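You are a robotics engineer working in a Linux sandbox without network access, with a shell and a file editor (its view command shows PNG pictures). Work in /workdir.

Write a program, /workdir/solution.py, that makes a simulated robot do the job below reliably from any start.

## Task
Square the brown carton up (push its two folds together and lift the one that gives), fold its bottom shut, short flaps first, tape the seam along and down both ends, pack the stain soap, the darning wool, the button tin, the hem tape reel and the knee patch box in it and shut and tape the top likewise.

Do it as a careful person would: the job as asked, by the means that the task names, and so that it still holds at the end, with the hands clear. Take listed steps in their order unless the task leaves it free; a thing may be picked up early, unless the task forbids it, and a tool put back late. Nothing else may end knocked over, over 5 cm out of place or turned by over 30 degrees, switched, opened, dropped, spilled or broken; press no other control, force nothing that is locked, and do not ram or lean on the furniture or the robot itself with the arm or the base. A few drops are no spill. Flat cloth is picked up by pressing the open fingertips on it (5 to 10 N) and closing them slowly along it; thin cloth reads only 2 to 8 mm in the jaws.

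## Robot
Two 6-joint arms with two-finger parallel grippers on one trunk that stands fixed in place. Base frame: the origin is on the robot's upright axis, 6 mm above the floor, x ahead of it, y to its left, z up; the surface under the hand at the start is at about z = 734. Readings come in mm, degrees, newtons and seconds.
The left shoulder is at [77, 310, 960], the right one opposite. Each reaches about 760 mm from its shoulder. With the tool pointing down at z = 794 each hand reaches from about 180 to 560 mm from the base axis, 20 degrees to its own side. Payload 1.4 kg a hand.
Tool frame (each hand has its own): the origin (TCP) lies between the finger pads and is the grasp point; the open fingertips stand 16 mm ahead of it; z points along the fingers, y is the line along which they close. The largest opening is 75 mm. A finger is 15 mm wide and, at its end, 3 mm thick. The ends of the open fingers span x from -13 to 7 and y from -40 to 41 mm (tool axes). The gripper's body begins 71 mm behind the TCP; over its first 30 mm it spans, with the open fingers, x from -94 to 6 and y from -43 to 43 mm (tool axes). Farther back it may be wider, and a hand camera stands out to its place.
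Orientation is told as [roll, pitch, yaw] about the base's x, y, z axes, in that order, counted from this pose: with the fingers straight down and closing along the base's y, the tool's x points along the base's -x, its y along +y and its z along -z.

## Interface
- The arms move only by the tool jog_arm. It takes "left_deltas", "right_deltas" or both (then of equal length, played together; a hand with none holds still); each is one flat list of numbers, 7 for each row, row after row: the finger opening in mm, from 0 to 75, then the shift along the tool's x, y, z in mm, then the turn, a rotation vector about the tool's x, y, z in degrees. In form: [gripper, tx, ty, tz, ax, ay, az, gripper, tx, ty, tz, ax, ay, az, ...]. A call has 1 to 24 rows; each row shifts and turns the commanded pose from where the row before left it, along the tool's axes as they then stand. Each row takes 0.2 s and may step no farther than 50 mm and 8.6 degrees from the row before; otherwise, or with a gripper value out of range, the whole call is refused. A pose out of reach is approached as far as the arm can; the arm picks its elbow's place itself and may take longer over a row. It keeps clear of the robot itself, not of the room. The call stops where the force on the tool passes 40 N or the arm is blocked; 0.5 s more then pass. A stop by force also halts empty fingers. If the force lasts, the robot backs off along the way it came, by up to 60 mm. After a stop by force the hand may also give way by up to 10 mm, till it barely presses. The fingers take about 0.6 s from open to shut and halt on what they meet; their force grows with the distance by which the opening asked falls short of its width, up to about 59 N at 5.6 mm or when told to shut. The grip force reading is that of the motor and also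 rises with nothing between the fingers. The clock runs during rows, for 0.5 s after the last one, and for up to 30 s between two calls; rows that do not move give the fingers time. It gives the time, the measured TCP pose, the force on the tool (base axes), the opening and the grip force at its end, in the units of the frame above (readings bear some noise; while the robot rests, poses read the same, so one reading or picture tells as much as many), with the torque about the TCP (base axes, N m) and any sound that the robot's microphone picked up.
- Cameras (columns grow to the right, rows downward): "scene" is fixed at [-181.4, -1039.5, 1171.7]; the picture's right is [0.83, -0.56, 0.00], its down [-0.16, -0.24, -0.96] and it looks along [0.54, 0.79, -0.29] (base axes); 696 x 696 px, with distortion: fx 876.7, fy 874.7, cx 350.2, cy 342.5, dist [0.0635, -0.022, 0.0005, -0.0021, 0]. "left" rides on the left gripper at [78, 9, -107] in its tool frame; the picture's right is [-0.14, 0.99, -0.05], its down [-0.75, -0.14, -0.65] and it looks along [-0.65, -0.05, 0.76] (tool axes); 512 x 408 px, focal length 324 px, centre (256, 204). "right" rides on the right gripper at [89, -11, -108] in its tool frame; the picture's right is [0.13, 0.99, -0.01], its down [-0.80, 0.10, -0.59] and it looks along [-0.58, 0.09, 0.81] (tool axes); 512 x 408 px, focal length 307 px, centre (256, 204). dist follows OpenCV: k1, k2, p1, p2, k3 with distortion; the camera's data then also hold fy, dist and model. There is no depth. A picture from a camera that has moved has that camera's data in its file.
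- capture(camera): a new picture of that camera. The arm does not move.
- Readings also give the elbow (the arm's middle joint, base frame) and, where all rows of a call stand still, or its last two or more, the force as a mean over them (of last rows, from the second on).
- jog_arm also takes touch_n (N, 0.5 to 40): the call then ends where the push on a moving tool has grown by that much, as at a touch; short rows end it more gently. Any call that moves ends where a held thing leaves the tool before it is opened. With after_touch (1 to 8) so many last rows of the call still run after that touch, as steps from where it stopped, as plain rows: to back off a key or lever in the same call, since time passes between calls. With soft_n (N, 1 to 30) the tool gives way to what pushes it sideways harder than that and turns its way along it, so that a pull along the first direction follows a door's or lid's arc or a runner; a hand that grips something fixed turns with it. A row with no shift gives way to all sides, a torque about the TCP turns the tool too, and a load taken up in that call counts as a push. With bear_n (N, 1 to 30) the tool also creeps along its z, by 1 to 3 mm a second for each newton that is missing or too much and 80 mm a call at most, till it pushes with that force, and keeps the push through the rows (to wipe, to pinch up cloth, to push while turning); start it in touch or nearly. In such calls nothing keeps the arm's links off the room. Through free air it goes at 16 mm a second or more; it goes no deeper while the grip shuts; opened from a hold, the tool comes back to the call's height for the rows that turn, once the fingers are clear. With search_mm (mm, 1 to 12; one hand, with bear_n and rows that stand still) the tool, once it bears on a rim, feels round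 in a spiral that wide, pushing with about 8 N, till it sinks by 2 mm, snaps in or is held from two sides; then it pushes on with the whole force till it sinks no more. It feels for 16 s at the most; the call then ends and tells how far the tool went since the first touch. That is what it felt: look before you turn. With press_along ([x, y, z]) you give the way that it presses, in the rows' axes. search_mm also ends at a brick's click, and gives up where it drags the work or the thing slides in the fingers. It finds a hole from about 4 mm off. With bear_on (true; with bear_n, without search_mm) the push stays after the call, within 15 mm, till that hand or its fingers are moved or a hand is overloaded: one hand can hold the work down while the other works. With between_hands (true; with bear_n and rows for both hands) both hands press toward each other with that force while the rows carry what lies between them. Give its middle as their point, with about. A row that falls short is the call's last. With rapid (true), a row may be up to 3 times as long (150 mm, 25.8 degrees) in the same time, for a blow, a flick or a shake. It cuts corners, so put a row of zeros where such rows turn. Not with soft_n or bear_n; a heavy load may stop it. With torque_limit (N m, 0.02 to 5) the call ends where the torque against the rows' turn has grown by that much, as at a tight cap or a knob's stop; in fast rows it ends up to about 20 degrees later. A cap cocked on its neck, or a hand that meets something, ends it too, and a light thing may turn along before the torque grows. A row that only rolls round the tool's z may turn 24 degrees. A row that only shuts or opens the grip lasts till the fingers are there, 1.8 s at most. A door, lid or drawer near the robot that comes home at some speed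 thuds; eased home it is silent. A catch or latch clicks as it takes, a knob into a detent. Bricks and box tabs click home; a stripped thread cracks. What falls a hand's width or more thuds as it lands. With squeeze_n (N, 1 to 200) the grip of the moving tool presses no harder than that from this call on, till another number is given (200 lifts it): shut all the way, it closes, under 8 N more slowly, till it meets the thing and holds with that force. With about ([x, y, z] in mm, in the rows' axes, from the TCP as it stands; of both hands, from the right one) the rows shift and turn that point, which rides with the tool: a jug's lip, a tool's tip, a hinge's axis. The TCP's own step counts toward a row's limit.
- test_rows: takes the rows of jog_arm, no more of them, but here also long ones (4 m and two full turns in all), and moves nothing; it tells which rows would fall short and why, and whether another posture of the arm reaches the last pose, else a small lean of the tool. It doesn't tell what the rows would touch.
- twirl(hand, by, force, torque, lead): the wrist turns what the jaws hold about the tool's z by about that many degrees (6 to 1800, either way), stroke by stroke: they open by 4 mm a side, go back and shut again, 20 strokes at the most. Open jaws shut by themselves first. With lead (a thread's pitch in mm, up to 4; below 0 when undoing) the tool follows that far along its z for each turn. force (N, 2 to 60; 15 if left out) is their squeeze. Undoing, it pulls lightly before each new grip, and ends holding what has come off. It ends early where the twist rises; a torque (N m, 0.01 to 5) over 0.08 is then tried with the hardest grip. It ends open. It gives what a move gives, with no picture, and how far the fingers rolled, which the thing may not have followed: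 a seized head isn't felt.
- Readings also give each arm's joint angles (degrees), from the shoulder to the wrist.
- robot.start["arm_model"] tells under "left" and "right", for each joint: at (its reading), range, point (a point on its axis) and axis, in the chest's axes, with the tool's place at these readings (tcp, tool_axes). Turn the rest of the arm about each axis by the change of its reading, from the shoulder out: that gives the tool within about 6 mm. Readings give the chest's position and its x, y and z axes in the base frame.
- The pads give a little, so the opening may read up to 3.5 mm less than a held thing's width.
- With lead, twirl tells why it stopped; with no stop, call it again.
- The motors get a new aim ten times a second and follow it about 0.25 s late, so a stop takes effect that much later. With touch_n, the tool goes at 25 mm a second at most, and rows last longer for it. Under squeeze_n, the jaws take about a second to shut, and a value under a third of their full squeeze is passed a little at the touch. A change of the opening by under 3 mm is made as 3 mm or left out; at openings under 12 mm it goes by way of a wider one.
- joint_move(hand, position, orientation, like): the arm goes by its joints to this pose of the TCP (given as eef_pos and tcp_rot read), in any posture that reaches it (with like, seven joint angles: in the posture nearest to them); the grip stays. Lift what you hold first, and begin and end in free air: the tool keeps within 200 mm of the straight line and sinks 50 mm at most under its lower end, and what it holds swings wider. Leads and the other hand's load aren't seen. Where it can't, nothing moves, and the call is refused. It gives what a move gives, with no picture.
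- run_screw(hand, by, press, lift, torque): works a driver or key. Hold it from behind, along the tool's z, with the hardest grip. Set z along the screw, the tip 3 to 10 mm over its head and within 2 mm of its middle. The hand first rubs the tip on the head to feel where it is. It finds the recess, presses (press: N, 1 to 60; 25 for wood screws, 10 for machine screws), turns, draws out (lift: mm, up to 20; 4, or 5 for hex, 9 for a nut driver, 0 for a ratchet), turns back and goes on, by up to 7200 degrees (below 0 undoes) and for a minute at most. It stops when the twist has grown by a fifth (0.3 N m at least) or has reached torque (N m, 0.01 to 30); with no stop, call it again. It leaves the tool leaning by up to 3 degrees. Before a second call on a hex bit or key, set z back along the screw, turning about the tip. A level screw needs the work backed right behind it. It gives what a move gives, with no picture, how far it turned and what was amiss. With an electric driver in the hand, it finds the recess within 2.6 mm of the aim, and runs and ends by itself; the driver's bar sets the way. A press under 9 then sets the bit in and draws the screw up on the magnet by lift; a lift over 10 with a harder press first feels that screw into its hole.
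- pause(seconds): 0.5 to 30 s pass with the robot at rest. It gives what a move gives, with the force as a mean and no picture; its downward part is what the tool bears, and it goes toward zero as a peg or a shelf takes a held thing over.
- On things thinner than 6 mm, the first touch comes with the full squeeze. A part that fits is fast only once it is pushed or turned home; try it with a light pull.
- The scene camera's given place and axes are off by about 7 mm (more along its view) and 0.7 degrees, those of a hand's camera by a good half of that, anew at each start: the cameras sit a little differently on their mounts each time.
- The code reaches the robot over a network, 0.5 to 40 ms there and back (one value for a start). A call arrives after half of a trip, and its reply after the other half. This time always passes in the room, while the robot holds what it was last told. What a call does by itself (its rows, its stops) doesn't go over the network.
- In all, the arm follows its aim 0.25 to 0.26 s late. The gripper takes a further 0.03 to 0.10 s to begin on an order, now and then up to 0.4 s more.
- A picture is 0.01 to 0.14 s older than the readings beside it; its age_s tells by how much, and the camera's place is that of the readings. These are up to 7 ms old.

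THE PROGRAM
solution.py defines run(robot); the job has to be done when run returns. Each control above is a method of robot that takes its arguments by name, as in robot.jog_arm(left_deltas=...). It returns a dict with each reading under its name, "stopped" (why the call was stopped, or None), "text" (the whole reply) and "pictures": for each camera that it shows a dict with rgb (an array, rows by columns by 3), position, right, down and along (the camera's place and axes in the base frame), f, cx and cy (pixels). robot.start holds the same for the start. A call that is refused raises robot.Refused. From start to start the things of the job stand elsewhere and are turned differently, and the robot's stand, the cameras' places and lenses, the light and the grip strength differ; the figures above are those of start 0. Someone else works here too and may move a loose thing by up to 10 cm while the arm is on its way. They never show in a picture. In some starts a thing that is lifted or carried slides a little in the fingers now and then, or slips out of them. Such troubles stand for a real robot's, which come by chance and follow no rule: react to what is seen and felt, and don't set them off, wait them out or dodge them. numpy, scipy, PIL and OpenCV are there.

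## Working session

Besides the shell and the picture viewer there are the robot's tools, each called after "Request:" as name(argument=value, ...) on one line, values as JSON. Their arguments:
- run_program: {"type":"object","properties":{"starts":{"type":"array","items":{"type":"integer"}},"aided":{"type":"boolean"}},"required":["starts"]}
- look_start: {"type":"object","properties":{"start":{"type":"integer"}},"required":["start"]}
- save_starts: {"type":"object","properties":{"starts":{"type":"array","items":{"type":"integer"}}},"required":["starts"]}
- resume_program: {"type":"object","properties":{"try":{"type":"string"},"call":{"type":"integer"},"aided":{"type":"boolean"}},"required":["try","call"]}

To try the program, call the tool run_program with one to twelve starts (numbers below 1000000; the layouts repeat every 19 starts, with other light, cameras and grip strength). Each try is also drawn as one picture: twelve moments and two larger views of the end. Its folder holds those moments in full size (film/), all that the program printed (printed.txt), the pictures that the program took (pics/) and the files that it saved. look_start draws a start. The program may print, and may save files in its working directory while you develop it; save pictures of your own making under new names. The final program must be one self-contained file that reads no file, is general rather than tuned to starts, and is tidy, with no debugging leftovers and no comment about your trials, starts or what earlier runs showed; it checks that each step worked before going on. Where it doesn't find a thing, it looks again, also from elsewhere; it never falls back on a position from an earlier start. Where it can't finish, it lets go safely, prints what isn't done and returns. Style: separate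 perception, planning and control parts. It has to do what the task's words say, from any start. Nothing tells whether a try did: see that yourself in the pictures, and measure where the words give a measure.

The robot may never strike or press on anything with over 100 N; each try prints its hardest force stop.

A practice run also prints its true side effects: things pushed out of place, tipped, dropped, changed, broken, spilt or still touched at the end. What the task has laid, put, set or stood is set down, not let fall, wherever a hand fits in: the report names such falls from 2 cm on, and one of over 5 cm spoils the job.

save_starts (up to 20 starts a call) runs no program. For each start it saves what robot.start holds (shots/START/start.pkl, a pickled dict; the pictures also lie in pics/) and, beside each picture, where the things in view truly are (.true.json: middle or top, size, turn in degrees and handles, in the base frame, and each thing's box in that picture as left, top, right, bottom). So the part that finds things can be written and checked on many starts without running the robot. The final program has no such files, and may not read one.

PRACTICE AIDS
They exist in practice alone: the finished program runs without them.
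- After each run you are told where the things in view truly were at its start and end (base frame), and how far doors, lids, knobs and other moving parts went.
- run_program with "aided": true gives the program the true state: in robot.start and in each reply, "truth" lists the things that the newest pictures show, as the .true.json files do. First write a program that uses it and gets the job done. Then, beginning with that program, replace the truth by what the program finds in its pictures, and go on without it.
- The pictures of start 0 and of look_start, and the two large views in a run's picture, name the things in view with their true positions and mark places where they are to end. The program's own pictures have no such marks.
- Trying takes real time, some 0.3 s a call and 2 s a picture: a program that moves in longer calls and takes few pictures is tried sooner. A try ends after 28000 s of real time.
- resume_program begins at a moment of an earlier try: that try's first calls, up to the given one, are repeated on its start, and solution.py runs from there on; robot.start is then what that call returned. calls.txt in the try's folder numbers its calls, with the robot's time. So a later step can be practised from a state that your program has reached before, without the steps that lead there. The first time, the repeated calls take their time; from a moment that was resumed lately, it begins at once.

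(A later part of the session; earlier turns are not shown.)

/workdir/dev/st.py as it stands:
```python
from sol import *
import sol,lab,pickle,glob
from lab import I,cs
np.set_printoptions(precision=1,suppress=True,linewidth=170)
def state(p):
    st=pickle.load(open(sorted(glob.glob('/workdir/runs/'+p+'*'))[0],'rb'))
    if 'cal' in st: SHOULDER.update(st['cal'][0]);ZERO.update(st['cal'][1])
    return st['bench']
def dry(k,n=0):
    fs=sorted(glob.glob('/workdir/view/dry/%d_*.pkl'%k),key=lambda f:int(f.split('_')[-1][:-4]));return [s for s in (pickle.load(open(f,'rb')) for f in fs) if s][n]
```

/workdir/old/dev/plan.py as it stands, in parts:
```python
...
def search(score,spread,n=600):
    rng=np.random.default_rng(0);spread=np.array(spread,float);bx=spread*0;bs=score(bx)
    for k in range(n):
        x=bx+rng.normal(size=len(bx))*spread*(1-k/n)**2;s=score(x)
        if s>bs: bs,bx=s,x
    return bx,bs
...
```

```bash
cd /workdir && dev/py dev/legs.py 101; cat dev/legs.py | head -50
```

```text
# rectified end walls with tape (10 mm ticks): rows = bottom near leg, bottom far leg, top near leg, [top far leg]
from st import *
import sys,os
def rect(w,c,k,down=False):
    x,z=np.meshgrid(np.arange(-45,45,.5),np.arange(52.5,-50,-.5))
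    p=apply(inv(w.pose)@c.wall(k),vec(x,2,-z if down else z));uv=np.float32(p[...,:2]/p[...,2:]*w.focal+w.centre)
    im=cv2.remap(w.rgb,uv[...,0],uv[...,1],cv2.INTER_LINEAR);im=np.uint8(np.clip(im*150./(1+np.median(im[...,0])),0,255));im[::20,:12]=255;return im
rows=[]
for d in sorted(glob.glob('/workdir/runs/%s_*'%sys.argv[1])):
    state(sorted(glob.glob(d+'/s_*.pkl'))[-1].split('runs/')[1]);row=[];up=False
    for f in sorted(glob.glob(d+'/d_*find_carton.pkl')):
        (v,sc,g,*_),t=pickle.load(open(f,'rb'))
        if g[0].shut and (len(row)!=1 or g[0].pose[2,2]<0):
            c=find_carton(v,sc,g)
            if not c: continue
            row.append(rect(v[1],c,min(SHORT,key=lambda k:c.wall(k)[0,3])))
    row=(row+[np.zeros((205,180,3),np.uint8)]*3)[:3]
    if os.path.exists(d+'/far.pkl'):
        vs,c,k=pickle.load(open(d+'/far.pkl','rb'));row+=[rect(w,c,k) for w in vs[:1]]
    rows.append(np.vstack(row))
n=max(len(r) for r in rows)
cv2.imwrite('/workdir/view/a.png',np.hstack([np.pad(r,((0,n-len(r)),(0,0),(0,0))) for r in rows])[...,::-1])
```

View /workdir/view/a.png

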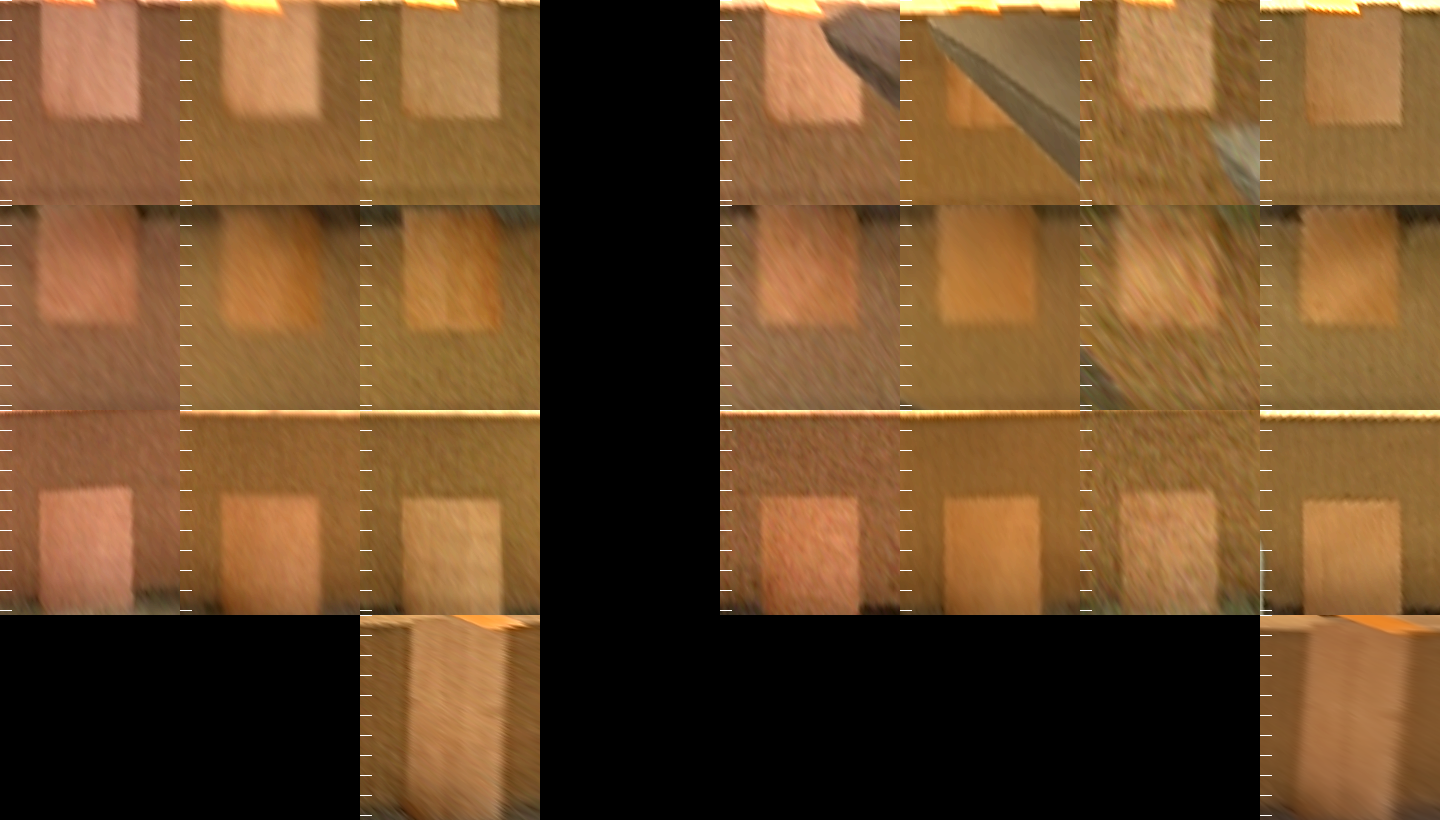

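```bash
cd /workdir && cat > dev/walls.py <<'EOF'
# true roller depth on both end walls, call by call, with sounds
import sys,glob,re
for d in sorted(glob.glob('/workdir/runs/'+sys.argv[1])):
    L=open(d+'/log.txt').read().split('\n');out=[];cur=None
    print(d.split('/')[-1])
    last=None
    for i,l in enumerate(L):
        m=re.search(r'T\[\s*(-?\d+)\s+(-?\d+)\s+(-?\d+)\]',l)
        if 'roll_alo' in l and m:
            a,s,z=map(int,m.groups());n=int(l.split()[0])
            h=''
            if i and 'heard' in L[i-1]: h=''.join(w[0] for w in re.findall('rip|snap',L[i-1])).replace('s','S')
            w='far' if a<-115 else 'near' if a>112 else 'top'
            if w!=cur or n-last>3:
                out.append('\n  %d far:'%n if w=='far' else ' | '+w+':');cur=w
            last=n
            if w=='top':
                if 'S' in h: out.append(' %d%s'%(a,h))
            else: out.append(' %s%d%s'%('~' if abs(a)>130 else '',z,h))
        elif 'start_th' in l and 'heard' in L[i-1]: out.append(' (%s)'%''.join(w[0] for w in re.findall('rip|snap',L[i-1])).replace('s','S'))
    print(''.join(out)[1:])
EOF
python3 dev/walls.py '101_*'; echo; python3 dev/walls.py '081_*' | cut -c1-200
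```

```text
101_start172
  315 far: ~-57 -59 -59 -49r -39 -25 -23 -13r 4 24 | top: | top: | near: ~-4 ~-10 ~-19 -23 -28r -39 -48r -56 -62S ~-64 ~6 | top:
  856 far: ~-59 -61 -61r -51Sr -25 -25 -25 -15r 2 19 | top:
  917 far: ~-58 -59 -59r -53Sr -32r -27 -25 -14r ~8 19 | top:
  978 far: ~-55 -58 -59r -47Sr -32 -31 -24 -14r 2 22 | top:
101_start178
  322 far: ~-49 -50 -47 -47 -13r -7 -7 -13 12 31 | top: | top: | near: 10 ~-46 ~-13 ~-3 ~-9 -13 -19r -31 -39 -53r -56 -55S ~-57 ~8 | top:
  833 far: ~-50 -49 -49r -40SrSr -30 -23 -14r 5r 16 31 | top:
  900 far: ~-49 -50 -50r -43SrSr -20 -20 -19r -6 13 27 | top:
  959 far: ~-48 -59 -59r -30Sr -23 -18r -15 -2 14r 31 | top:
101_start182
  320 far: ~-63 -60 -61 -61 -32r -32 -32 -17r 1 17 | top: | top: | near: ~-4 ~-12 ~-21 -26 -28r -41r -51 -58 -63S ~-64 ~0 | top:
  822 far: ~-61 -56 -62r -47Sr -31 -31 -24 -15r 3 21 | top:
  881 far: ~-59 -55 -60r -44Sr -31 -25 -25 -14r ~6 24 | top:
  949 far: ~-52 -53 -52rSr -52 -18r -8 -25r -12r 10 | top: | top: | near: ~-56S ~-17 ~-14 ~-26 -19 -21r -32 -43r -53Sr ~-56 ~10 50S
101_start185
  341 far: ~-52 -46 -47 -38r -29 -25 -16r -7 15 29 | top: | top: | near: ~-34 ~-12 ~-5 ~-10 -15 -18r -30 -42r -50 -55S ~-55 ~12 | top:
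101_start186
  318 far: ~-56 -59 -59 -59 -26r -21 -21 -16r 5 | top: | top: | near: ~-39 ~-25 ~-6 ~-9 -14 -19r -32r -44r -53 -60S ~-59 ~3 52
  849 far: ~-60 -62 -67r -54r -28Sr -28 -28 -12r 3 22 | top:
  916 far: ~-57 ~-59 -62r -47Sr -33 -31 -22 -9r 6 25 | top:
  983 far: ~-53 -59 -58r -49Sr -38 -27 -23 -12r 7 28 | top:
101_start190
  310 far: ~-59 -60 -55 -55 -23r -25 -26 -13r 3 20 | top: | top: | near: ~3 ~-8 ~-18 -25 -25r -35 -48r -57 -58S ~-57 ~4 | top:
  825 far: ~-56 -65 -65 (r) -54 -16Sr -18 -20r -15 ~6 23 | top:
  886 far: ~-54 -63 -65 -40rSr -26 -25 -24 -11r 10 26 | top:
  955 far: ~-63 -76 -75 -62r -26Sr -27 -27 -18r ~2 18 | top:
101_start193
  312 far: -49 -62 -63 -53 -37r -29 -27 -14r ~5 22 | top: | top: | near: 2 ~-11 ~-21 -24 -27r -37 -49r -61 -65S ~-63 ~1 | top:
  814 far: -56 -56 -56r -69r -27Sr -30 -29 -14 ~3 18 | top:
  883 far: -59 -59 -59r -48Sr -45 -23r -22 -13r 3 22 | top:
  943 far: -57 -57 -58r -49Sr -43 -25r -23 -12r 3 23 | top:
101_start195
  327 far: ~-51 -53 -52 -49r -30 -30 -20r -11 5 24 | top: | top: | near: ~-1 ~-7 ~-16 -21 -24r -33 -44r -55 -57S ~-54 ~6 | top:
  882 far: ~-49 -59 -59r -47Sr -12r -13 -13 -13 11 31 | top:
  942 far: ~-57 -55 -54r -54 -29Sr -24 -23 -13r 8 23 | top:
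  1001 far: ~-49 -51 -42r -40 -26r -25 -17r -2 (r) 14 35 | top: | top: | near: ~-10 ~-8 ~-3 ~-14 -16 -17r -29 -38 -54rSr ~-56 ~10 | top: 106S

081_start134

081_start135

081_start136

081_start137

081_start138

081_start139

081_start140

081_start141
```

```bash
cd /workdir && cat src/70_control.py
```

```text
# ============================================================== control: arms

def told_pose(picture):
    return frame(picture['position'], picture['along'], picture['right'])


class Arm:
    """One soft arm: its calibration, where it is meant to be and what was last commanded."""

    def __init__(self, hand, reading):
        self.hand = hand
        SHOULDER[hand], ZERO[hand] = MOUNTED[hand], np.zeros(6)
        self.sag = np.zeros(6)          # lag of the joints that is left over in free air
        self.opening = 75.0
        self.push = np.zeros(3)         # force that the tool is to exert at its working point
        self.point = TIP
        self.held = None                # the thing that it carries, in the tool frame
        self.weight = 0.0
        self.pinching = False
        self.note(reading)
        self.restart(self.read_pose)
        self.told_mount = self.mount = inv(self.read_pose) @ told_pose(reading['pictures'][hand])

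    def note(self, reading):
        side = 1 if self.hand == 'right' else -1
        q = reading[f'{self.hand}_joint angles']
        self.read = vec(side * q[0], q[1], q[3] - 90, q[4], side * (90 - q[5]), side * q[6])
        roll, pitch, yaw = reading[f'{self.hand}_tcp_rot']
        self.read_pose = (shift(reading[f'{self.hand}_eef_pos']) @ turn('z', yaw) @ turn('y', pitch)
                          @ turn('x', roll) @ turn('y', 180))
        self.gap = reading[f'{self.hand}_opening']
        self.told = dict(position=place(self.read_pose).tolist(), orientation=[roll, pitch, yaw], like=list(q))

    @property
    def lag(self):
        return told_joints(self.hand, self.command) - self.read

    @property
    def joints(self):
        return true_joints(self.hand, self.read, self.lag)

    @property
    def pose(self):
        return forward(self.hand, self.joints)

    @property
    def force(self):
        """Force exerted at the working point, from the joints' lag."""
        poses = chain(self.hand, self.read)
        doubt = FRICTION + DRAG * np.abs(gravity(poses))
        per_newton = levers(poses, apply(poses[6], self.point)) / (STIFFNESS * doubt)[:, None]
        return np.linalg.lstsq(per_newton, (self.lag - self.slack - self.sag) / doubt, rcond=None)[0]

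    @property
    def emptied(self):
        """Whether the fingers have shut where the held thing was."""
        return self.held is not None and self.gap < self.held.width - 8

    @property
    def load(self):
        """The held thing in the base frame."""
        return self.held.moved(self.pose @ self.held.pose)

    @property
    def tip(self):
        return apply(self.pose, self.point)

    @property
    def miss(self):
        """What the working point lacks of its aim."""
        return apply(self.aim, self.point) - self.tip

    def spring(self, way):
        """The force that moves the working point this way against the arm's softness."""
        lever = levers(chain(self.hand, self.joints), self.tip)
        return np.linalg.solve(lever.T @ (lever * np.radians(1000) / STIFFNESS[:, None]), way)

    def balls(self, opening):
        own = hand_balls(self.hand, opening)
        return own if self.held is None else np.r_[own, self.held.balls()]

    def correct(self, errors):
        q = inverse(self.hand, self.aim)
        SHOULDER[self.hand], ZERO[self.hand] = MOUNTED[self.hand] + shoulder_error(errors), errors[:6]
        self.aim, self.mount = forward(self.hand, q), remount(self.mount, errors)

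    def learn_sag(self):
        if self.held is None and not self.push.any():
            self.sag = self.sag + .1 * np.clip(self.lag - self.slack - self.sag, -.5, .5)

    def row(self, aim, opening, push):
        """The row that brings the tool to aim, leading it by friction, load and the wanted push."""
        q = inverse(self.hand, aim)
        poses = chain(self.hand, q)
        torque = levers(poses, apply(aim, self.point)) @ push
        if self.held is not None:
            torque += levers(poses, place(aim @ self.held.pose)) @ Z * self.weight
        friction = FRICTION + DRAG * np.abs(gravity(poses) - torque)
        self.slack = np.clip(self.slack + 3 * (q - inverse(self.hand, self.aim)), -friction, friction)
        lead = self.slack + self.sag + torque / STIFFNESS
        motors = 2 * q - true_joints(self.hand, q, lead) + lead
        command = told_tool(self.hand, np.clip(motors, LOWEST + .5, HIGHEST - .5))
        step = inv(self.command) @ command
        step = between(np.eye(4), step, 1 / max(1, norm(place(step)) / 49, norm(rotvec_of(step)) / 8.4))
        self.aim, self.opening, self.push, self.command = aim, opening, push, self.command @ step
        return [float(x) for x in (opening, *place(step), *rotvec_of(step))]

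    def restart_aim(self):
        """Take the place where the tool is for its aim."""
        self.aim, self.push = self.pose, at_most(self.force, 10)

    def restart(self, command):
        self.command, self.slack, self.push = command, np.zeros(6), np.zeros(3)
        self.aim = self.pose


Move = namedtuple('Move', 'poses opening push', defaults=(None, None, None))


class Motion:
    """Plays tool paths on the robot."""

    def __init__(self, robot):
        self.robot = robot
        self.arms = {hand: Arm(hand, robot.start) for hand in HANDS}
        self.heard = ''
        for hand in HANDS:
            self.restart(hand)

    def restart(self, hand):
        """Rows count from a command that cannot be read, so set it to the pose in which the arm stands."""
        arm = self.arms[hand]
        command = arm.read_pose
        with suppress(self.robot.Refused):
            self.note(self.robot.joint_move(hand=hand, **arm.told))
        arm.restart(command)

    def note(self, reply):
        self.heard += reply['text'].partition('heard')[2]
        for arm in self.arms.values():
            arm.note(reply)

    def wait(self, seconds):
        self.note(self.robot.pause(seconds=seconds))

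    def play(self, moves, pace=10, rows=1, rest=0, **options):
        """Lead each hand through its Move's poses, pace mm a row, in at least so many rows a stretch."""
        tracks = {}
        stretches = max(1 if m.poses is None else len(np.reshape(m.poses, (-1, 4, 4))) for m in moves.values())
        for hand, move in moves.items():
            arm = self.arms[hand]
            now = (arm.aim, arm.opening, arm.push)
            goals = [old if new is None else new for old, new in zip(now, move)]
            tracks[hand] = [np.concatenate([[old], np.broadcast_to(new, (stretches, *np.shape(old)))])
                            for old, new in zip(now, goals)]
        steps = []
        for k in range(stretches):
            changes = [inv(poses[k]) @ poses[k + 1] for poses, _, _ in tracks.values()]
            count = int(np.ceil(max(rows, *(max(norm(place(c)) / pace, norm(rotvec_of(c)) / min(pace / 3, 5.5))
                                            for c in changes))))
            for s in np.arange(1, count + 1) / count:
                steps.append({hand: (between(poses[k], poses[k + 1], s), (1 - s) * gaps[k] + s * gaps[k + 1],
                                     (1 - s) * pushes[k] + s * pushes[k + 1])
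                              for hand, (poses, gaps, pushes) in tracks.items()})
        for hand in moves:
            if joint_room(inverse(hand, np.array([step[hand][0] for step in steps]))).min() < -2:
                raise Trouble(f'the {hand} arm cannot reach')
        steps += steps[-1:] * rest
        for first in range(0, len(steps), 24):
            self.send({hand: [x for step in steps[first:first + 24] for x in self.arms[hand].row(*step[hand])]
                       for hand in moves}, options)

    def send(self, rows, options):
        try:
            reply = self.robot.jog_arm(**options, **{f'{hand}_deltas': rows[hand] for hand in rows})
            self.note(reply)
        except self.robot.Refused as refusal:
            reply = dict(stopped=refusal, text='')
        short = [self.arms[hand] for hand in rows if 'out of reach' in reply['text']]
        if reply['stopped'] or any(norm(arm.miss) > 22 for arm in short):
            for hand in HANDS:
                self.restart(hand)
            raise Trouble(f"a move was cut short ({reply['stopped'] or 'out of reach'})")
        for arm in short:
            wanted = arm.aim, arm.push
            self.restart(arm.hand)
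            arm.aim, arm.push = wanted
        if any(arm.emptied for arm in self.arms.values()):
            raise Trouble('a thing slipped out of the fingers')

    def other_arm(self, hand):
        other = self.arms[OTHER[hand]]
        return arm_balls(other.hand, other.joints, other.balls(other.gap))

    def view(self, hand):
        arm = self.arms[hand]
        picture = self.robot.capture(camera=hand)['pictures'][hand]
        q = true_joints(hand, told_joints(hand, told_pose(picture) @ inv(arm.told_mount)), arm.lag)
        return View(hand, np.uint8(picture['rgb']), picture['f'], vec(picture['cx'], picture['cy']) - .5,
                    q, arm.mount, arm.gap, forward(hand, q) @ arm.mount, self.other_arm(hand))

    def travel(self, space, goal, opening=None):
        """Go through free air to a tool pose; the fingers spread only once they are well on their way."""
        hand, arm = space.hand, self.arms[space.hand]
        pace = 20 if arm.held else 32
        corners = free_path(space, inverse(hand, arm.aim), inverse(hand, goal))
        way = []
        for a, b in zip(corners, corners[1:]):
            fine = forward(hand, np.linspace(a, b, 11))
            changes = inv(fine[:-1]) @ fine[1:]
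            count = int(10.5 * max(norm(place(changes)).max(), 6 * norm(rotvec_of(changes)).max()) / pace) + 4
            speed = np.minimum(np.minimum(np.arange(count), np.arange(count)[::-1]) + 1, 4)
            way += [a + s * (b - a) for s in np.cumsum(speed) / speed.sum()]
        if opening is not None:
            opening = np.minimum(opening, np.interp(np.linspace(0, 1, len(way)), (.4, .8), (arm.opening, 75)))
        self.play({hand: Move(forward(hand, np.array(way)), opening)}, pace=40, rest=1)
        arm.learn_sag()
```

```bash
cd /workdir
cat dev/g; dev/g 101 185 196 262 | cut -c1-170
```

```text
#!/bin/bash
# dev/g run start from to [pattern]  compact
/workdir/dev/seg $1 $2 $3 $4 260 | grep -E "${5:-.}" | sed -E 's/ t0 / /; s/ sq(8[5-9]|9[0-5]) / /; s/_the_?//; s/ \([0-9.]+s\)//; s/ sim [0-9]+ real [0-9]+//' | cut -c1-${6:-160}
197 crease_a:164 C[422 -248 862] y-85 u[87 1 139 1] R[405 -151 850] m[5 0 6] F[0 0 -2] g60
198 crease_a:166 C[422 -241 862] y-86 u[87 1 93 1] R[411 -161 929] m[-1 1 1] F[0 0 0] g73
200 go:48 R[274 -315 1061] m[3 0 -1] F[2 -1 -2] g73
202 == find_carton C[421 -242 856] y-86 u[85 0 91 0] 
      true C[422 -241 862] y-86 u[87 1 93 1]
MARK 202 crease_a_short_flap
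204 go:48 R[426 -334 923] m[2 1 1] F[0 0 1] g73
206 == stillre C[420 -243 857] y-86 t1 u[85 0 91 0] 
      true C[422 -241 862] y-86 u[87 1 93 1]
207 crease_a:160 C[422 -244 862] y-86 u[135 1 92 1] R[422 -339 852] m[6 -2 4] F[0 -1 -2] g61
208 crease_a:162 C[422 -245 862] y-86 u[144 1 92 1] R[421 -339 849] m[7 -2 7] F[0 -1 0] g44
210 crease_a:164 C[421 -242 862] y-86 u[140 1 92 1] R[421 -340 848] m[8 -1 8] F[0 0 0] g60
211 crease_a:166 C[425 -250 862] y-85 u[94 1 92 1] R[430 -330 929] m[-2 -3 1] F[-1 -1 1] g73
213 go:48 R[279 -314 1064] m[2 1 -1] F[1 0 0] g73
215 == find_carton C[423 -251 856] y-85 t1 u[92 1 90 0] 
      true C[425 -250 862] y-85 u[94 1 92 1]
MARK 215 slidecarton
217 go:48 C[425 -249 862] y-85 u[94 1 92 1] R[330 -263 989] m[2 0 1] F[0 0 0] g40
219 == stillre C[424 -251 855] y-85 t1 u[92 1 90 0] 
      true C[425 -249 862] y-85 u[94 1 92 1]
220 slide_th:121 C[428 -249 862] y-85 u[94 1 92 21] R[359 -260 975] m[-21 -2 -19] F[0 0 -7] g40
221 pinch:154 C[425 -250 862] y-85 u[94 1 92 22] R[374 -259 982] m[-36 -3 -26] F[-2 0 -7] g0
!! Setback: the fingers missed the flap.
222 back_off:66 C[423 -250 862] y-85 u[93 1 91 20] R[385 -259 989] m[-11 0 -7] F[-1 0 -1] g30
223 back_off:70 C[429 -248 862] y-85 u[93 1 91 8] R[358 -250 1039] m[0 -1 0] F[0 0 0] g30
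225 go:48 R[320 -275 1065] m[1 0 -1] F[1 0 -1] g73
227 == find_carton C[427 -249 855] y-85 t1 u[90 1 89 7] 
      true C[429 -248 862] y-85 u[93 1 91 8]
MARK 227 slidecarton
229 go:48 R[483 -246 985] m[1 0 2] F[0 0 1] g40
231 == stillre C[427 -250 854] y-85 t1 u[90 1 89 7] 
      true C[429 -248 862] y-85 u[93 1 91 8]
232 slide_th:121 C[448 -246 872] y-85 t9 u[93 1 91 8] R[523 -243 974] m[-30 -2 -20] F[-4 0 -2] g41
233 pinch:154 C[429 -248 862] y-85 u[93 -1 91 8] R[501 -247 951] m[-9 1 3] F[-3 0 3] g0
!! Setback: the fingers missed the flap.
234 back_off:66 C[443 -246 862] y-86 u[93 -1 91 8] R[499 -246 950] m[-7 1 4] F[-3 0 3] g30
235 back_off:70 R[466 -239 1009] m[1 -1 1] F[0 0 1] g30
237 go:48 R[324 -277 1068] m[0 0 -2] F[0 0 0] g74
239 == find_carton C[440 -246 856] y-86 u[90 -1 90 8] 
      true C[443 -246 862] y-86 u[93 -1 91 8]
MARK 239 slidecarton
240 go:48 R[497 -244 984] m[1 0 4] F[-1 0 3] g40
242 == stillre C[441 -246 856] y-87 u[90 -1 90 8] 
      true C[443 -246 862] y-86 u[93 -1 91 8]
243 slide_th:121 C[461 -244 871] y94 t8 u[91 8 93 -1] R[532 -242 976] m[-26 -2 -22] F[-2 0 -3] g40
244 pinch:154 C[458 -244 869] y94 t7 u[91 8 93 -1] R[545 -241 984] m[-39 -3 -29] F[-4 0 -3] g0
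!! Setback: the fingers missed the flap.
245 back_off:66 C[447 -245 863] y94 t1 u[91 8 93 -2] R[538 -241 977] m[7 1 7] F[0 0 1] g30
246 back_off:70 C[451 -245 862] y93 u[91 8 93 -2] R[528 -260 1036] m[1 2 2] F[-1 0 1] g30
247 go:48 C[452 -245 862] y93 u[91 8 93 -2] R[316 -272 1071] m[0 0 -1] F[0 0 0] g75
249 == find_carton C[448 -246 856] y-87 u[90 -3 89 9] 
      true C[452 -245 862] y93 u[91 8 93 -2]
MARK 249 slidecarton
250 go:48 C[452 -245 862] y-87 u[93 -2 91 8] R[364 -177 990] m[1 0 2] F[0 0 1] g40
252 == stillre C[448 -245 857] y-88 u[90 -3 89 9] 
      true C[452 -245 862] y-87 u[93 -2 91 8]
253 slide_th:121 C[451 -245 862] y93 u[91 7 93 -2] R[362 -178 954] m[4 1 2] F[0 0 0] g40
254 pinch:154 C[452 -245 867] y93 t4 u[91 1 92 -2] R[365 -176 954] m[1 -1 2] F[0 0 1] g3
256 slide_th:123 C[460 -195 866] y176 t4 u[92 -2 91 2] R[538 -120 952] m[1 -2 5] F[-1 0 2] g3
257 unpinch:159 C[463 -195 862] y179 u[92 -2 91 4] R[537 -119 953] m[1 -3 4] F[-1 -1 1] g40
258 slide_th:125 R[540 -118 989] m[-1 -2 2] F[-1 0 1] g40
259 back_off:70 R[509 -111 1043] m[3 -5 2] F[-1 -1 1] g40
260 go:48 R[326 -279 1067] m[0 1 0] F[0 0 0] g75
262 == find_carton C[461 -196 856] y179 t1 u[90 -3 90 4] 
      true C[463 -195 862] y179 u[92 -2 91 4]
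MARK 262 break_a_long_crease
```

```bash
cd /workdir && dev/g 101 185 380 402 | cut -c1-260; cat src/75_bench.py
```

```text
  # 380 ['heard: snap']
380 roll_alo:78 C[467 -194 862] y-180 u[92 90 94 90] R[339 -192 858] m[-3 4 1] F[4 0 3] g22 held[1 0 1] T[126 -7 -55] lean 41 yaw 2 roll -1
381 roll_alo:78 R[319 -191 858] m[0 4 2] F[0 2 2] g22 held[1 1 1] T[146 -8 -55] lean 41 yaw 2 roll -1
382 roll_alo:78 R[314 -185 924] m[4 -2 -1] F[2 3 0] g22 held[1 1 1] T[151 -13 12] lean 42 yaw 2 roll -2
383 roll_alo:78 R[361 -187 969] m[2 -3 4] F[-1 0 4] g22 held[0 1 2] T[105 -11 57] lean 41 yaw 2 roll -2
384 back_off:66 L[508 -136 918] m[0 -2 4] F[-1 1 -2] g0
385 back_off:70 C[467 -194 862] y-180 u[92 90 93 90] L[511 -134 984] m[-3 -3 -2] F[0 -1 -1] g0
386 back_off:66 R[272 -165 1127] m[-2 0 4] F[-3 -4 5] g22 held[0 0 1]
387 back_off:70 R[268 -164 1189] m[2 0 2] F[1 -1 5] g22 held[-1 0 1]
388 == find_held [308 -189 1169] y-3 
      true [305 -187 1172] y-1 was [306 -187 1171] y-3
  # 389 ['heard: thud', 'stopped in row 24 (right hand): the held thing left the tool; the commanded pose is now the measured one']
391 go:48 C[537 137 831] y121 t107 u[92 90 92 90] R[398 -436 986] m[0 0 0] F[0 0 0] g0 held[38 248 -254]
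!! Setback: a move was cut short (stopped in row 24 (right hand): the held thing left the tool; the commanded pose is now the measured one).
393 go:48 R[320 -264 1075] m[-1 0 -2] F[-1 0 1] g75
394 go:48 C[537 137 830] y121 t107 u[92 90 92 90] L[331 39 1080] m[-2 0 -1] F[-1 0 2] g75
396 == find_carton None 
      true C[537 137 831] y121 t107 u[92 90 92 90]
397 park:51 C[537 137 830] y121 t107 u[91 90 92 90] L[313 326 1079] m[1 -1 -1] F[0 0 -1] g75
398 go:48 R[288 -172 1058] m[0 -2 -2] F[2 0 -1] g75
400 park:51 R[291 -411 1070] m[0 1 -1] F[0 0 0] g75
402 go:48 C[537 137 831] y121 t107 u[91 90 92 90] L[331 -89 1074] m[0 1 2] F[-1 1 0] g75
# ============================================================== control: getting about and looking

VANTAGES = ({'left': (115, 40, 500), 'right': (-135, 48, 420)}, {'left': (140, 55, 420), 'right': (-175, 55, 420)},
            {'left': (90, 35, 420), 'right': (-100, 45, 420)})


class Moved(Trouble):
    """A thing is no longer where a move was planned for."""


class Bench(Motion):
    """Moves the arms round what is known of the scene, and looks to keep that knowledge fresh."""

    def __init__(self, robot):
        super().__init__(robot)
        self.left, self.right = self.arms.values()
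        self.scene = None
        self.at_work = ()
        self.wary = True

    @property
    def carried(self):
        return [block for arm in self.arms.values() if arm.held for block in arm.load.blocks()]

    def space(self, hand, opening=None):
        arm = self.arms[hand]
        if self.scene is None:
            return replace(unseen_space(hand), other=self.other_arm(hand))
        blocks = self.scene.blocks(arm.held and arm.held.name) + self.scene.carton.blocks()
        return Space(hand, arm.balls(arm.gap if opening is None else opening), self.scene.floor, blocks,
                     self.other_arm(hand))

    def make_room(self, hand, poses, margin):
        """Park the other arm if it is idle and in the way of these poses."""
        other = self.arms[OTHER[hand]]
        space, q = replace(self.space(hand), floor=0, blocks=[]), inverse(hand, poses)
        in_the_way = np.any(space.clearance(q) < np.minimum(replace(space, other=None).clearance(q), margin))
        if in_the_way and other.hand not in self.at_work and not other.push.any():
            self.park(other.hand)

    def move(self, hand, poses=None, opening=None, push=None, **timing):
        if poses is not None:
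            self.make_room(hand, poses, 18)
        self.play({hand: Move(poses, opening, push)}, **timing)

    def go(self, hand, goal, opening=None):
        self.make_room(hand, goal, 25)
        self.travel(self.space(hand, opening), goal, opening)

    def park(self, hand):
        self.travel(self.space(hand), forward(hand, PARKED[hand]))

    def back_off(self, hands=HANDS):
        """Stop pushing, let go of the carton and draw the hands out of whatever they are in."""
        self.at_work = HANDS
        for hand in hands:
            arm = self.arms[hand]
            arm.point, pressing = TIP, arm.push[2] < -12
            if arm.emptied:
                self.scene.things[arm.held.name] = self.scene.resting(arm.load)
                arm.held, arm.weight = None, 0
            if norm(arm.miss) > 12:
                arm.restart_aim()
            with suppress(Trouble):
                if arm.pinching or arm.push.any():
                    self.move(hand, opening=30 if arm.pinching else None, push=0 * Z, rows=4)
                arm.pinching = False
                if self.space(hand).clearance(arm.joints) < 10:
                    direction = Z if arm.held or pressing else unit(.3 * Z - axis(arm.aim, 'z'))
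                    self.move(hand, way_out(self.space(hand), arm.aim, direction, (20, 20, 20))[1:], pace=14)
        self.at_work = ()

    def survey(self):
        """Look at the table from many postures, to calibrate the arms and to find everything."""
        views = []
        for seed in range(3):
            for hand, arm in self.arms.items():
                self.park(OTHER[hand])
                for pose in survey_postures(self.space(hand), arm.mount, arm.joints, 14, seed):
                    self.go(hand, pose, 75)
                    views.append(self.view(hand))
            errors = calibrate(views)
            self.scene = errors and find_scene([view.corrected(errors[view.hand]) for view in views])
            if self.scene:
                for hand, arm in self.arms.items():
                    arm.correct(errors[hand])
                return
        raise Trouble('the things of the job were not found')

    def face(self, hand, target, azimuth, elevation, distance):
        """Turn a hand's camera on the target; a hand that is well placed for it stays where it is."""
        arm = self.arms[hand]
        space = replace(self.space(hand, 75), other=None)
        pose = plan_look(space, arm.mount, target, azimuth, elevation, distance, arm.aim)
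        if pose is not arm.aim:
            self.go(hand, pose, None if arm.held else 75)

    def watch(self):
        """Come clear of the carton and find it anew with both cameras."""
        guesses = self.scene.doubts or [self.scene.carton]
        target, views = place(guesses[0].pose), []
        self.back_off()
        for vantage in VANTAGES:
            for hand in reversed(HANDS):
                self.face(hand, target, *vantage[hand])
            views += [self.view(hand) for hand in HANDS]
            found = find_carton(views, self.scene, guesses, self.carried)
            if found:
                self.scene.adopt(found)
                return found
        raise Trouble('the carton was not found')

    def locate(self, name):
        """Find a thing anew; a camera goes from place to place till it shows it."""
        thing, views = self.scene.things[name], []
        steeper, reach = (22, 32) if self.scene.holds(thing) else (0, 125)
        hand = 'left' if thing.pose[1, 3] > -100 else 'right'
        bearing = atan2(*(SHOULDER[hand] - place(thing.pose))[1::-1])
        for turned, elevation, distance in ((0, 65, 300), (40, 55, 380), (-40, 55, 380)):
            self.face(hand, place(thing.pose), bearing + turned, elevation + steeper, distance)
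            views.append(self.view(hand))
            found = find_thing(views, self.scene, thing, reach)
            if found:
                self.scene.things[name] = found
                return found
        raise Trouble(f'the {name} was not found')

    def glance(self, body, *hands, within=NOTICED):
        """See that a body is still there; a glance that a full look has just proved wrong is not heeded again."""
        wary, self.wary = self.wary, True
        seen = still_there([self.view(hand) for hand in hands], self.scene, body, self.carried) if wary else body
        if not seen or apart(seen, body) > within:
            self.wary = apart(body, self.watch() if body.name == CARTON else self.locate(body.name)) > NOTICED
            raise Moved(f'the {body.name} may have moved')
        return seen

    def check_grip(self, arm):
        """See how what a hand holds sits in its fingers; tells whether it was seen."""
        seen = find_held([self.view(arm.hand)], arm.load)
        if seen:
            arm.held = seen.moved(inv(arm.pose) @ seen.pose)
        return seen is not None

    def approach(self, expected, **goals):
        """Bring hands to poses and openings beside the carton, and see that it is still there."""
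        for hand, (pose, opening) in goals.items():
            self.go(hand, pose, opening)
            self.at_work += (hand,)
        self.glance(self.scene.carton, *HANDS)
        self.scene.doubts = [expected, self.scene.carton]

    def pinch(self, hand):
        self.arms[hand].pinching = True
        self.move(hand, opening=0, rows=4, rest=2, squeeze_n=200)
        if not 1 < self.arms[hand].gap < 12:
            raise Trouble('the fingers missed the flap')

    def unpinch(self, hand, opening):
        self.move(hand, opening=opening, rows=2, rest=1)
        self.arms[hand].pinching = False

    def pursue(self, act, *details):
        """Begin a move anew as long as what it is aimed at turns out to have moved."""
        for _ in range(4):
            with suppress(Moved):
                return act(self, *details)
        raise Trouble('things keep moving')

    def attempt(self, act, *details):
        """Try a move on the carton and look at what came of it; tells whether the move ran to its end."""
        ended = False
        try:
            self.pursue(act, *details)
            ended = True
        except Trouble as trouble:
            print(f'Setback: {trouble}.')
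        self.watch()
        return ended

    def until(self, done, act, *details, tries=3):
        """Repeat a move till the carton is seen to be as wanted."""
        for _ in range(tries):
            if not done(self.scene.carton):
                self.attempt(act, *details)
        if not done(self.scene.carton):
            raise Trouble(f"could not {act.__name__.replace('_', ' ')}")
```

```bash
cd /workdir && ls runs/101_start185 | head -30; ls runs/101_start185/film; sed -n 385,395p runs/101_start185/calls.txt | cut -c1-200; cat src/50_paths.py
```

```text
calls.txt
d_0064_calibrate.pkl
d_0064_find_scene.pkl
d_0064_find_thing.pkl
d_0069_still_there.pkl
d_0093_find_carton.pkl
d_0097_still_there.pkl
d_0123_find_carton.pkl
d_0126_still_there.pkl
d_0137_find_carton.pkl
d_0140_still_there.pkl
d_0163_find_carton.pkl
d_0167_still_there.pkl
d_0190_find_carton.pkl
d_0193_still_there.pkl
d_0202_find_carton.pkl
d_0206_still_there.pkl
d_0215_find_carton.pkl
d_0219_still_there.pkl
d_0227_find_carton.pkl
d_0231_still_there.pkl
d_0239_find_carton.pkl
d_0242_still_there.pkl
d_0249_find_carton.pkl
d_0252_still_there.pkl
d_0262_find_carton.pkl
d_0266_still_there.pkl
d_0276_find_carton.pkl
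d_0281_still_there.pkl
d_0293_find_carton.pkl
00_0s.png
01_26s.png
02_68s.png
03_95s.png
04_153s.png
05_193s.png
06_273s.png
07_346s.png
08_487s.png
09_603s.png
10_786s.png
11_863s.png
385 789.6 s jog_arm
386 790.9 s jog_arm
387 792.9 s jog_arm
388 792.9 s capture
389 799.5 s jog_arm
390 800.3 s joint_move
391 801.0 s joint_move
392 806.5 s jog_arm
393 807.8 s jog_arm
394 811.6 s jog_arm
395 811.7 s capture
# ============================================================== planning: free paths

@dataclass
class Space:
    """What one arm has to keep clear of."""
    hand: str
    carried: np.ndarray
    floor: float
    blocks: list
    other: tuple = None

    def besides(self, blocks):
        return replace(self, blocks=self.blocks + blocks)

    def clearance(self, q):
        centres, radii = arm_balls(self.hand, q, self.carried)
        gap = np.minimum(centres[..., 2] - self.floor, block_distance(centres, BODY + self.blocks))
        if self.other is not None:
            there, size = self.other
            squares = (centres**2).sum(-1)[..., None] + (there**2).sum(-1)[..., None, :]
            apart = np.sqrt(np.abs(squares - 2 * centres @ np.swapaxes(there, -1, -2))) - size
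            gap = np.minimum(gap, apart.min(-1) - 30)
        wrist_ahead = 264 * sin(q[..., 1]) + 252 * cos(q[..., 1] + q[..., 2] - 14) + 74 * cos(q[..., 1:4].sum(-1))
        return np.minimum((gap - radii).min(-1), wrist_ahead - 40)

    def ease(self, tools, enough=15):
        """The lesser of the joints' room (degrees) and the clearance (mm) at each tool pose."""
        q = inverse(self.hand, tools)
        return np.minimum(np.minimum(joint_room(q) - 3, self.clearance(q)), enough)

    def least(self, *tools, enough=12):
        """For each trial, along the first axis, the least ease of all its poses."""
        return np.min([self.ease(poses, enough).reshape(len(poses), -1).min(1) for poses in tools], 0)


def free_path(space, start, goal, wanted=25):
    """Joint angles at the corners of a clear path, by two growing trees."""
    reach = vec(8, 8, 7, 5, 4, 3)
    ends = space.clearance(np.array([start, goal])) - 2

    def clear(a, b):
        q = np.linspace(a, b, int(norm((b - a) * reach) / 10) + 2)
        need = np.minimum(ends[0] + .12 * norm((q - start) * reach), ends[1] + .12 * norm((q - goal) * reach))
        return (space.clearance(q) >= np.minimum(need, wanted)).all()

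    def straighten(path):
        kept, k = [path[0]], 0
        while k < len(path) - 1:
            k = next((j for j in range(len(path) - 1, k + 1, -1) if clear(path[k], path[j])), k + 1)
            kept.append(path[k])
        return kept

    if clear(start, goal):
        return [start, goal]
    rng = np.random.default_rng(0)
    trees = ([[start]], [[goal]])
    for k in range(600):
        target = start + rng.random() * (goal - start) + rng.normal(size=6) * min(8 + k / 4, 45)
        target = np.clip(target, LOWEST + 6, HIGHEST - 6)
        branch = min(trees[k % 2], key=lambda b: norm((b[-1] - target) * reach))
        step = target - branch[-1]
        new = branch[-1] + step * min(1, rng.uniform(40, 200) / norm(step * reach))
        if not clear(branch[-1], new):
            continue
        trees[k % 2].append(branch + [new])
        facing = min(trees[1 - k % 2], key=lambda b: norm((b[-1] - new) * reach))
        if clear(new, facing[-1]):
            path = straighten(branch + [new] + facing[::-1])
            path = [q for a, b in zip(path, path[1:]) for q in np.linspace(a, b, 4, endpoint=False)] + path[-1:]
            return straighten(path[::-1])[::1 if k % 2 else -1]
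    if wanted > 10:
        return free_path(space, start, goal, wanted / 2)
    raise Trouble(f'the {space.hand} arm has no clear way')
```

```bash
cd /workdir && cat src/90_job.py; sed -n 110,130p src/80_carton.py; cat dev/st.py
```

```text
# ============================================================== the job

def square_up(bench):
    bench.until(lambda carton: carton.corner > 77, open_the_carton, tries=7)
    bench.until(lambda carton: carton.pose[2, 2] > .9, stand_the_carton_up)


def bring_to(bench, x, y, yaw):
    def there(carton):
        return norm(place(carton.pose)[:2] - (x, y)) < 22 and abs(wrap(heading(carton.pose) - yaw, 180)) < 8

    if not there(bench.scene.carton):
        empty_the_hands(bench)
        bench.until(there, slide_the_carton, x, y, yaw)


def line_up_for_taping(bench):
    """Slide the carton to where the gun gets along its seam; after each try, a little more skew will do."""
    for least in (4, 4, 2, 0, -3, -5, -7):
        if plan_skew(bench.scene)[1] > least:
            return
        bench.attempt(slide_the_carton, *plan_taping_place(bench.scene))
    raise Trouble('the carton does not stand where it can be taped')


def fold_shut(bench):
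    scene = bench.scene
    for _ in range(3):
        for k in SHORT:
            bring_to(bench, *scene.sideways)
            bench.until(lambda carton, k=k: carton.upper[k] > 60, fold_a_short_flap, k)
        for k in reversed(SHORT):
            bring_to(bench, *scene.sideways)
            bench.attempt(crease_a_short_flap, k)
            bench.until(lambda carton, k=k: carton.upper[k] > 80, crease_a_short_flap, k)
        line_up_for_taping(bench)
        for k in LONG:
            bench.until(lambda carton, k=k: carton.upper[k] > 17, break_a_long_crease, k)
        bench.attempt(fold_the_long_flaps)
        if min(scene.carton.upper) > 35:
            return
    raise Trouble('the long flaps do not fold')


def tape(bench):
    for _ in range(3):
        drawn = bench.attempt(tape_the_seam)
        empty_the_hands(bench)
        if drawn and bench.scene.carton.taped:
            return
    raise Trouble('the tape does not hold')


def turn_over(bench):
    scene = bench.scene
    bench.until(lambda carton: carton.pose[2, 2] < -.9, turn_the_carton_over)
    scene.carton = scene.carton.other_end()


def pack_all(bench):
    scene = bench.scene
    bring_to(bench, *scene.sideways)
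    for name in GOODS:
        for content_with in 6 * [scene.packed] + 8 * [scene.holds]:
            try:
                bench.pursue(pack, name)
            except Trouble as trouble:
                print(f'Setback: {trouble}.')
                take_stock(bench)
                bring_to(bench, *scene.sideways)
            if content_with(scene.things[name]) and not (bench.left.held or bench.right.held):
                break
        else:
            raise Trouble(f'the {name} is not in the carton')
    bench.watch()


STEPS = (('find the things', Bench.survey), ('square the carton up', square_up),
         ('fold the bottom shut', fold_shut), ('tape the bottom', tape), ('turn the carton over', turn_over),
         ('pack the goods', pack_all), ('fold the top shut', fold_shut), ('tape the top', tape))


def run(robot):
    bench = Bench(robot)
    for k, (_, step) in enumerate(STEPS):
        try:
            step(bench)
        except Trouble as trouble:
            print(f"Not done: {', '.join(what for what, _ in STEPS[k:])} ({trouble}).")
            bench.back_off()
            with suppress(Trouble):
                empty_the_hands(bench)
            break
    else:
        print('The carton is packed and sealed.')
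    for hand in HANDS:
        with suppress(Trouble):
            bench.park(hand)
    bench.move('right', np.r_[way_in[1:], poses[:1]], rest=1)
    bench.pinch('right')
    bench.move('right', poses[1:], rows=3)
    bench.unpinch('right', 40)
    bench.scene.carton = stood
    bench.move('right', way_out(bench.space('right'), poses[-1], Z, (25, 30)), pace=8)


def slide_the_carton(bench, x, y, yaw):
    way_in, poses, slid = plan_slide(bench.scene, x, y, yaw)
    bench.approach(slid, right=(way_in[0], 40))
    bench.move('right', way_in[1], pace=8)
    bench.pinch('right')
    bench.move('right', poses[1:], pace=12, rest=2)
    bench.unpinch('right', 40)
    bench.move('right', poses[-1] @ inv(way_in[1]) @ way_in[0])


def fold_a_short_flap(bench, k):
    """Bend it in a pinch, then press it on, always downward, so that the carton does not slide."""
    carton, right = bench.scene.carton, bench.right
from sol import *
import sol,lab,pickle,glob
from lab import I,cs
np.set_printoptions(precision=1,suppress=True,linewidth=170)
def state(p):
    st=pickle.load(open(sorted(glob.glob('/workdir/runs/'+p+'*'))[0],'rb'))
    if 'cal' in st: SHOULDER.update(st['cal'][0]);ZERO.update(st['cal'][1])
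    return st['bench']
def dry(k,n=0):
    fs=sorted(glob.glob('/workdir/view/dry/%d_*.pkl'%k),key=lambda f:int(f.split('_')[-1][:-4]));return [s for s in (pickle.load(open(f,'rb')) for f in fs) if s][n]
```

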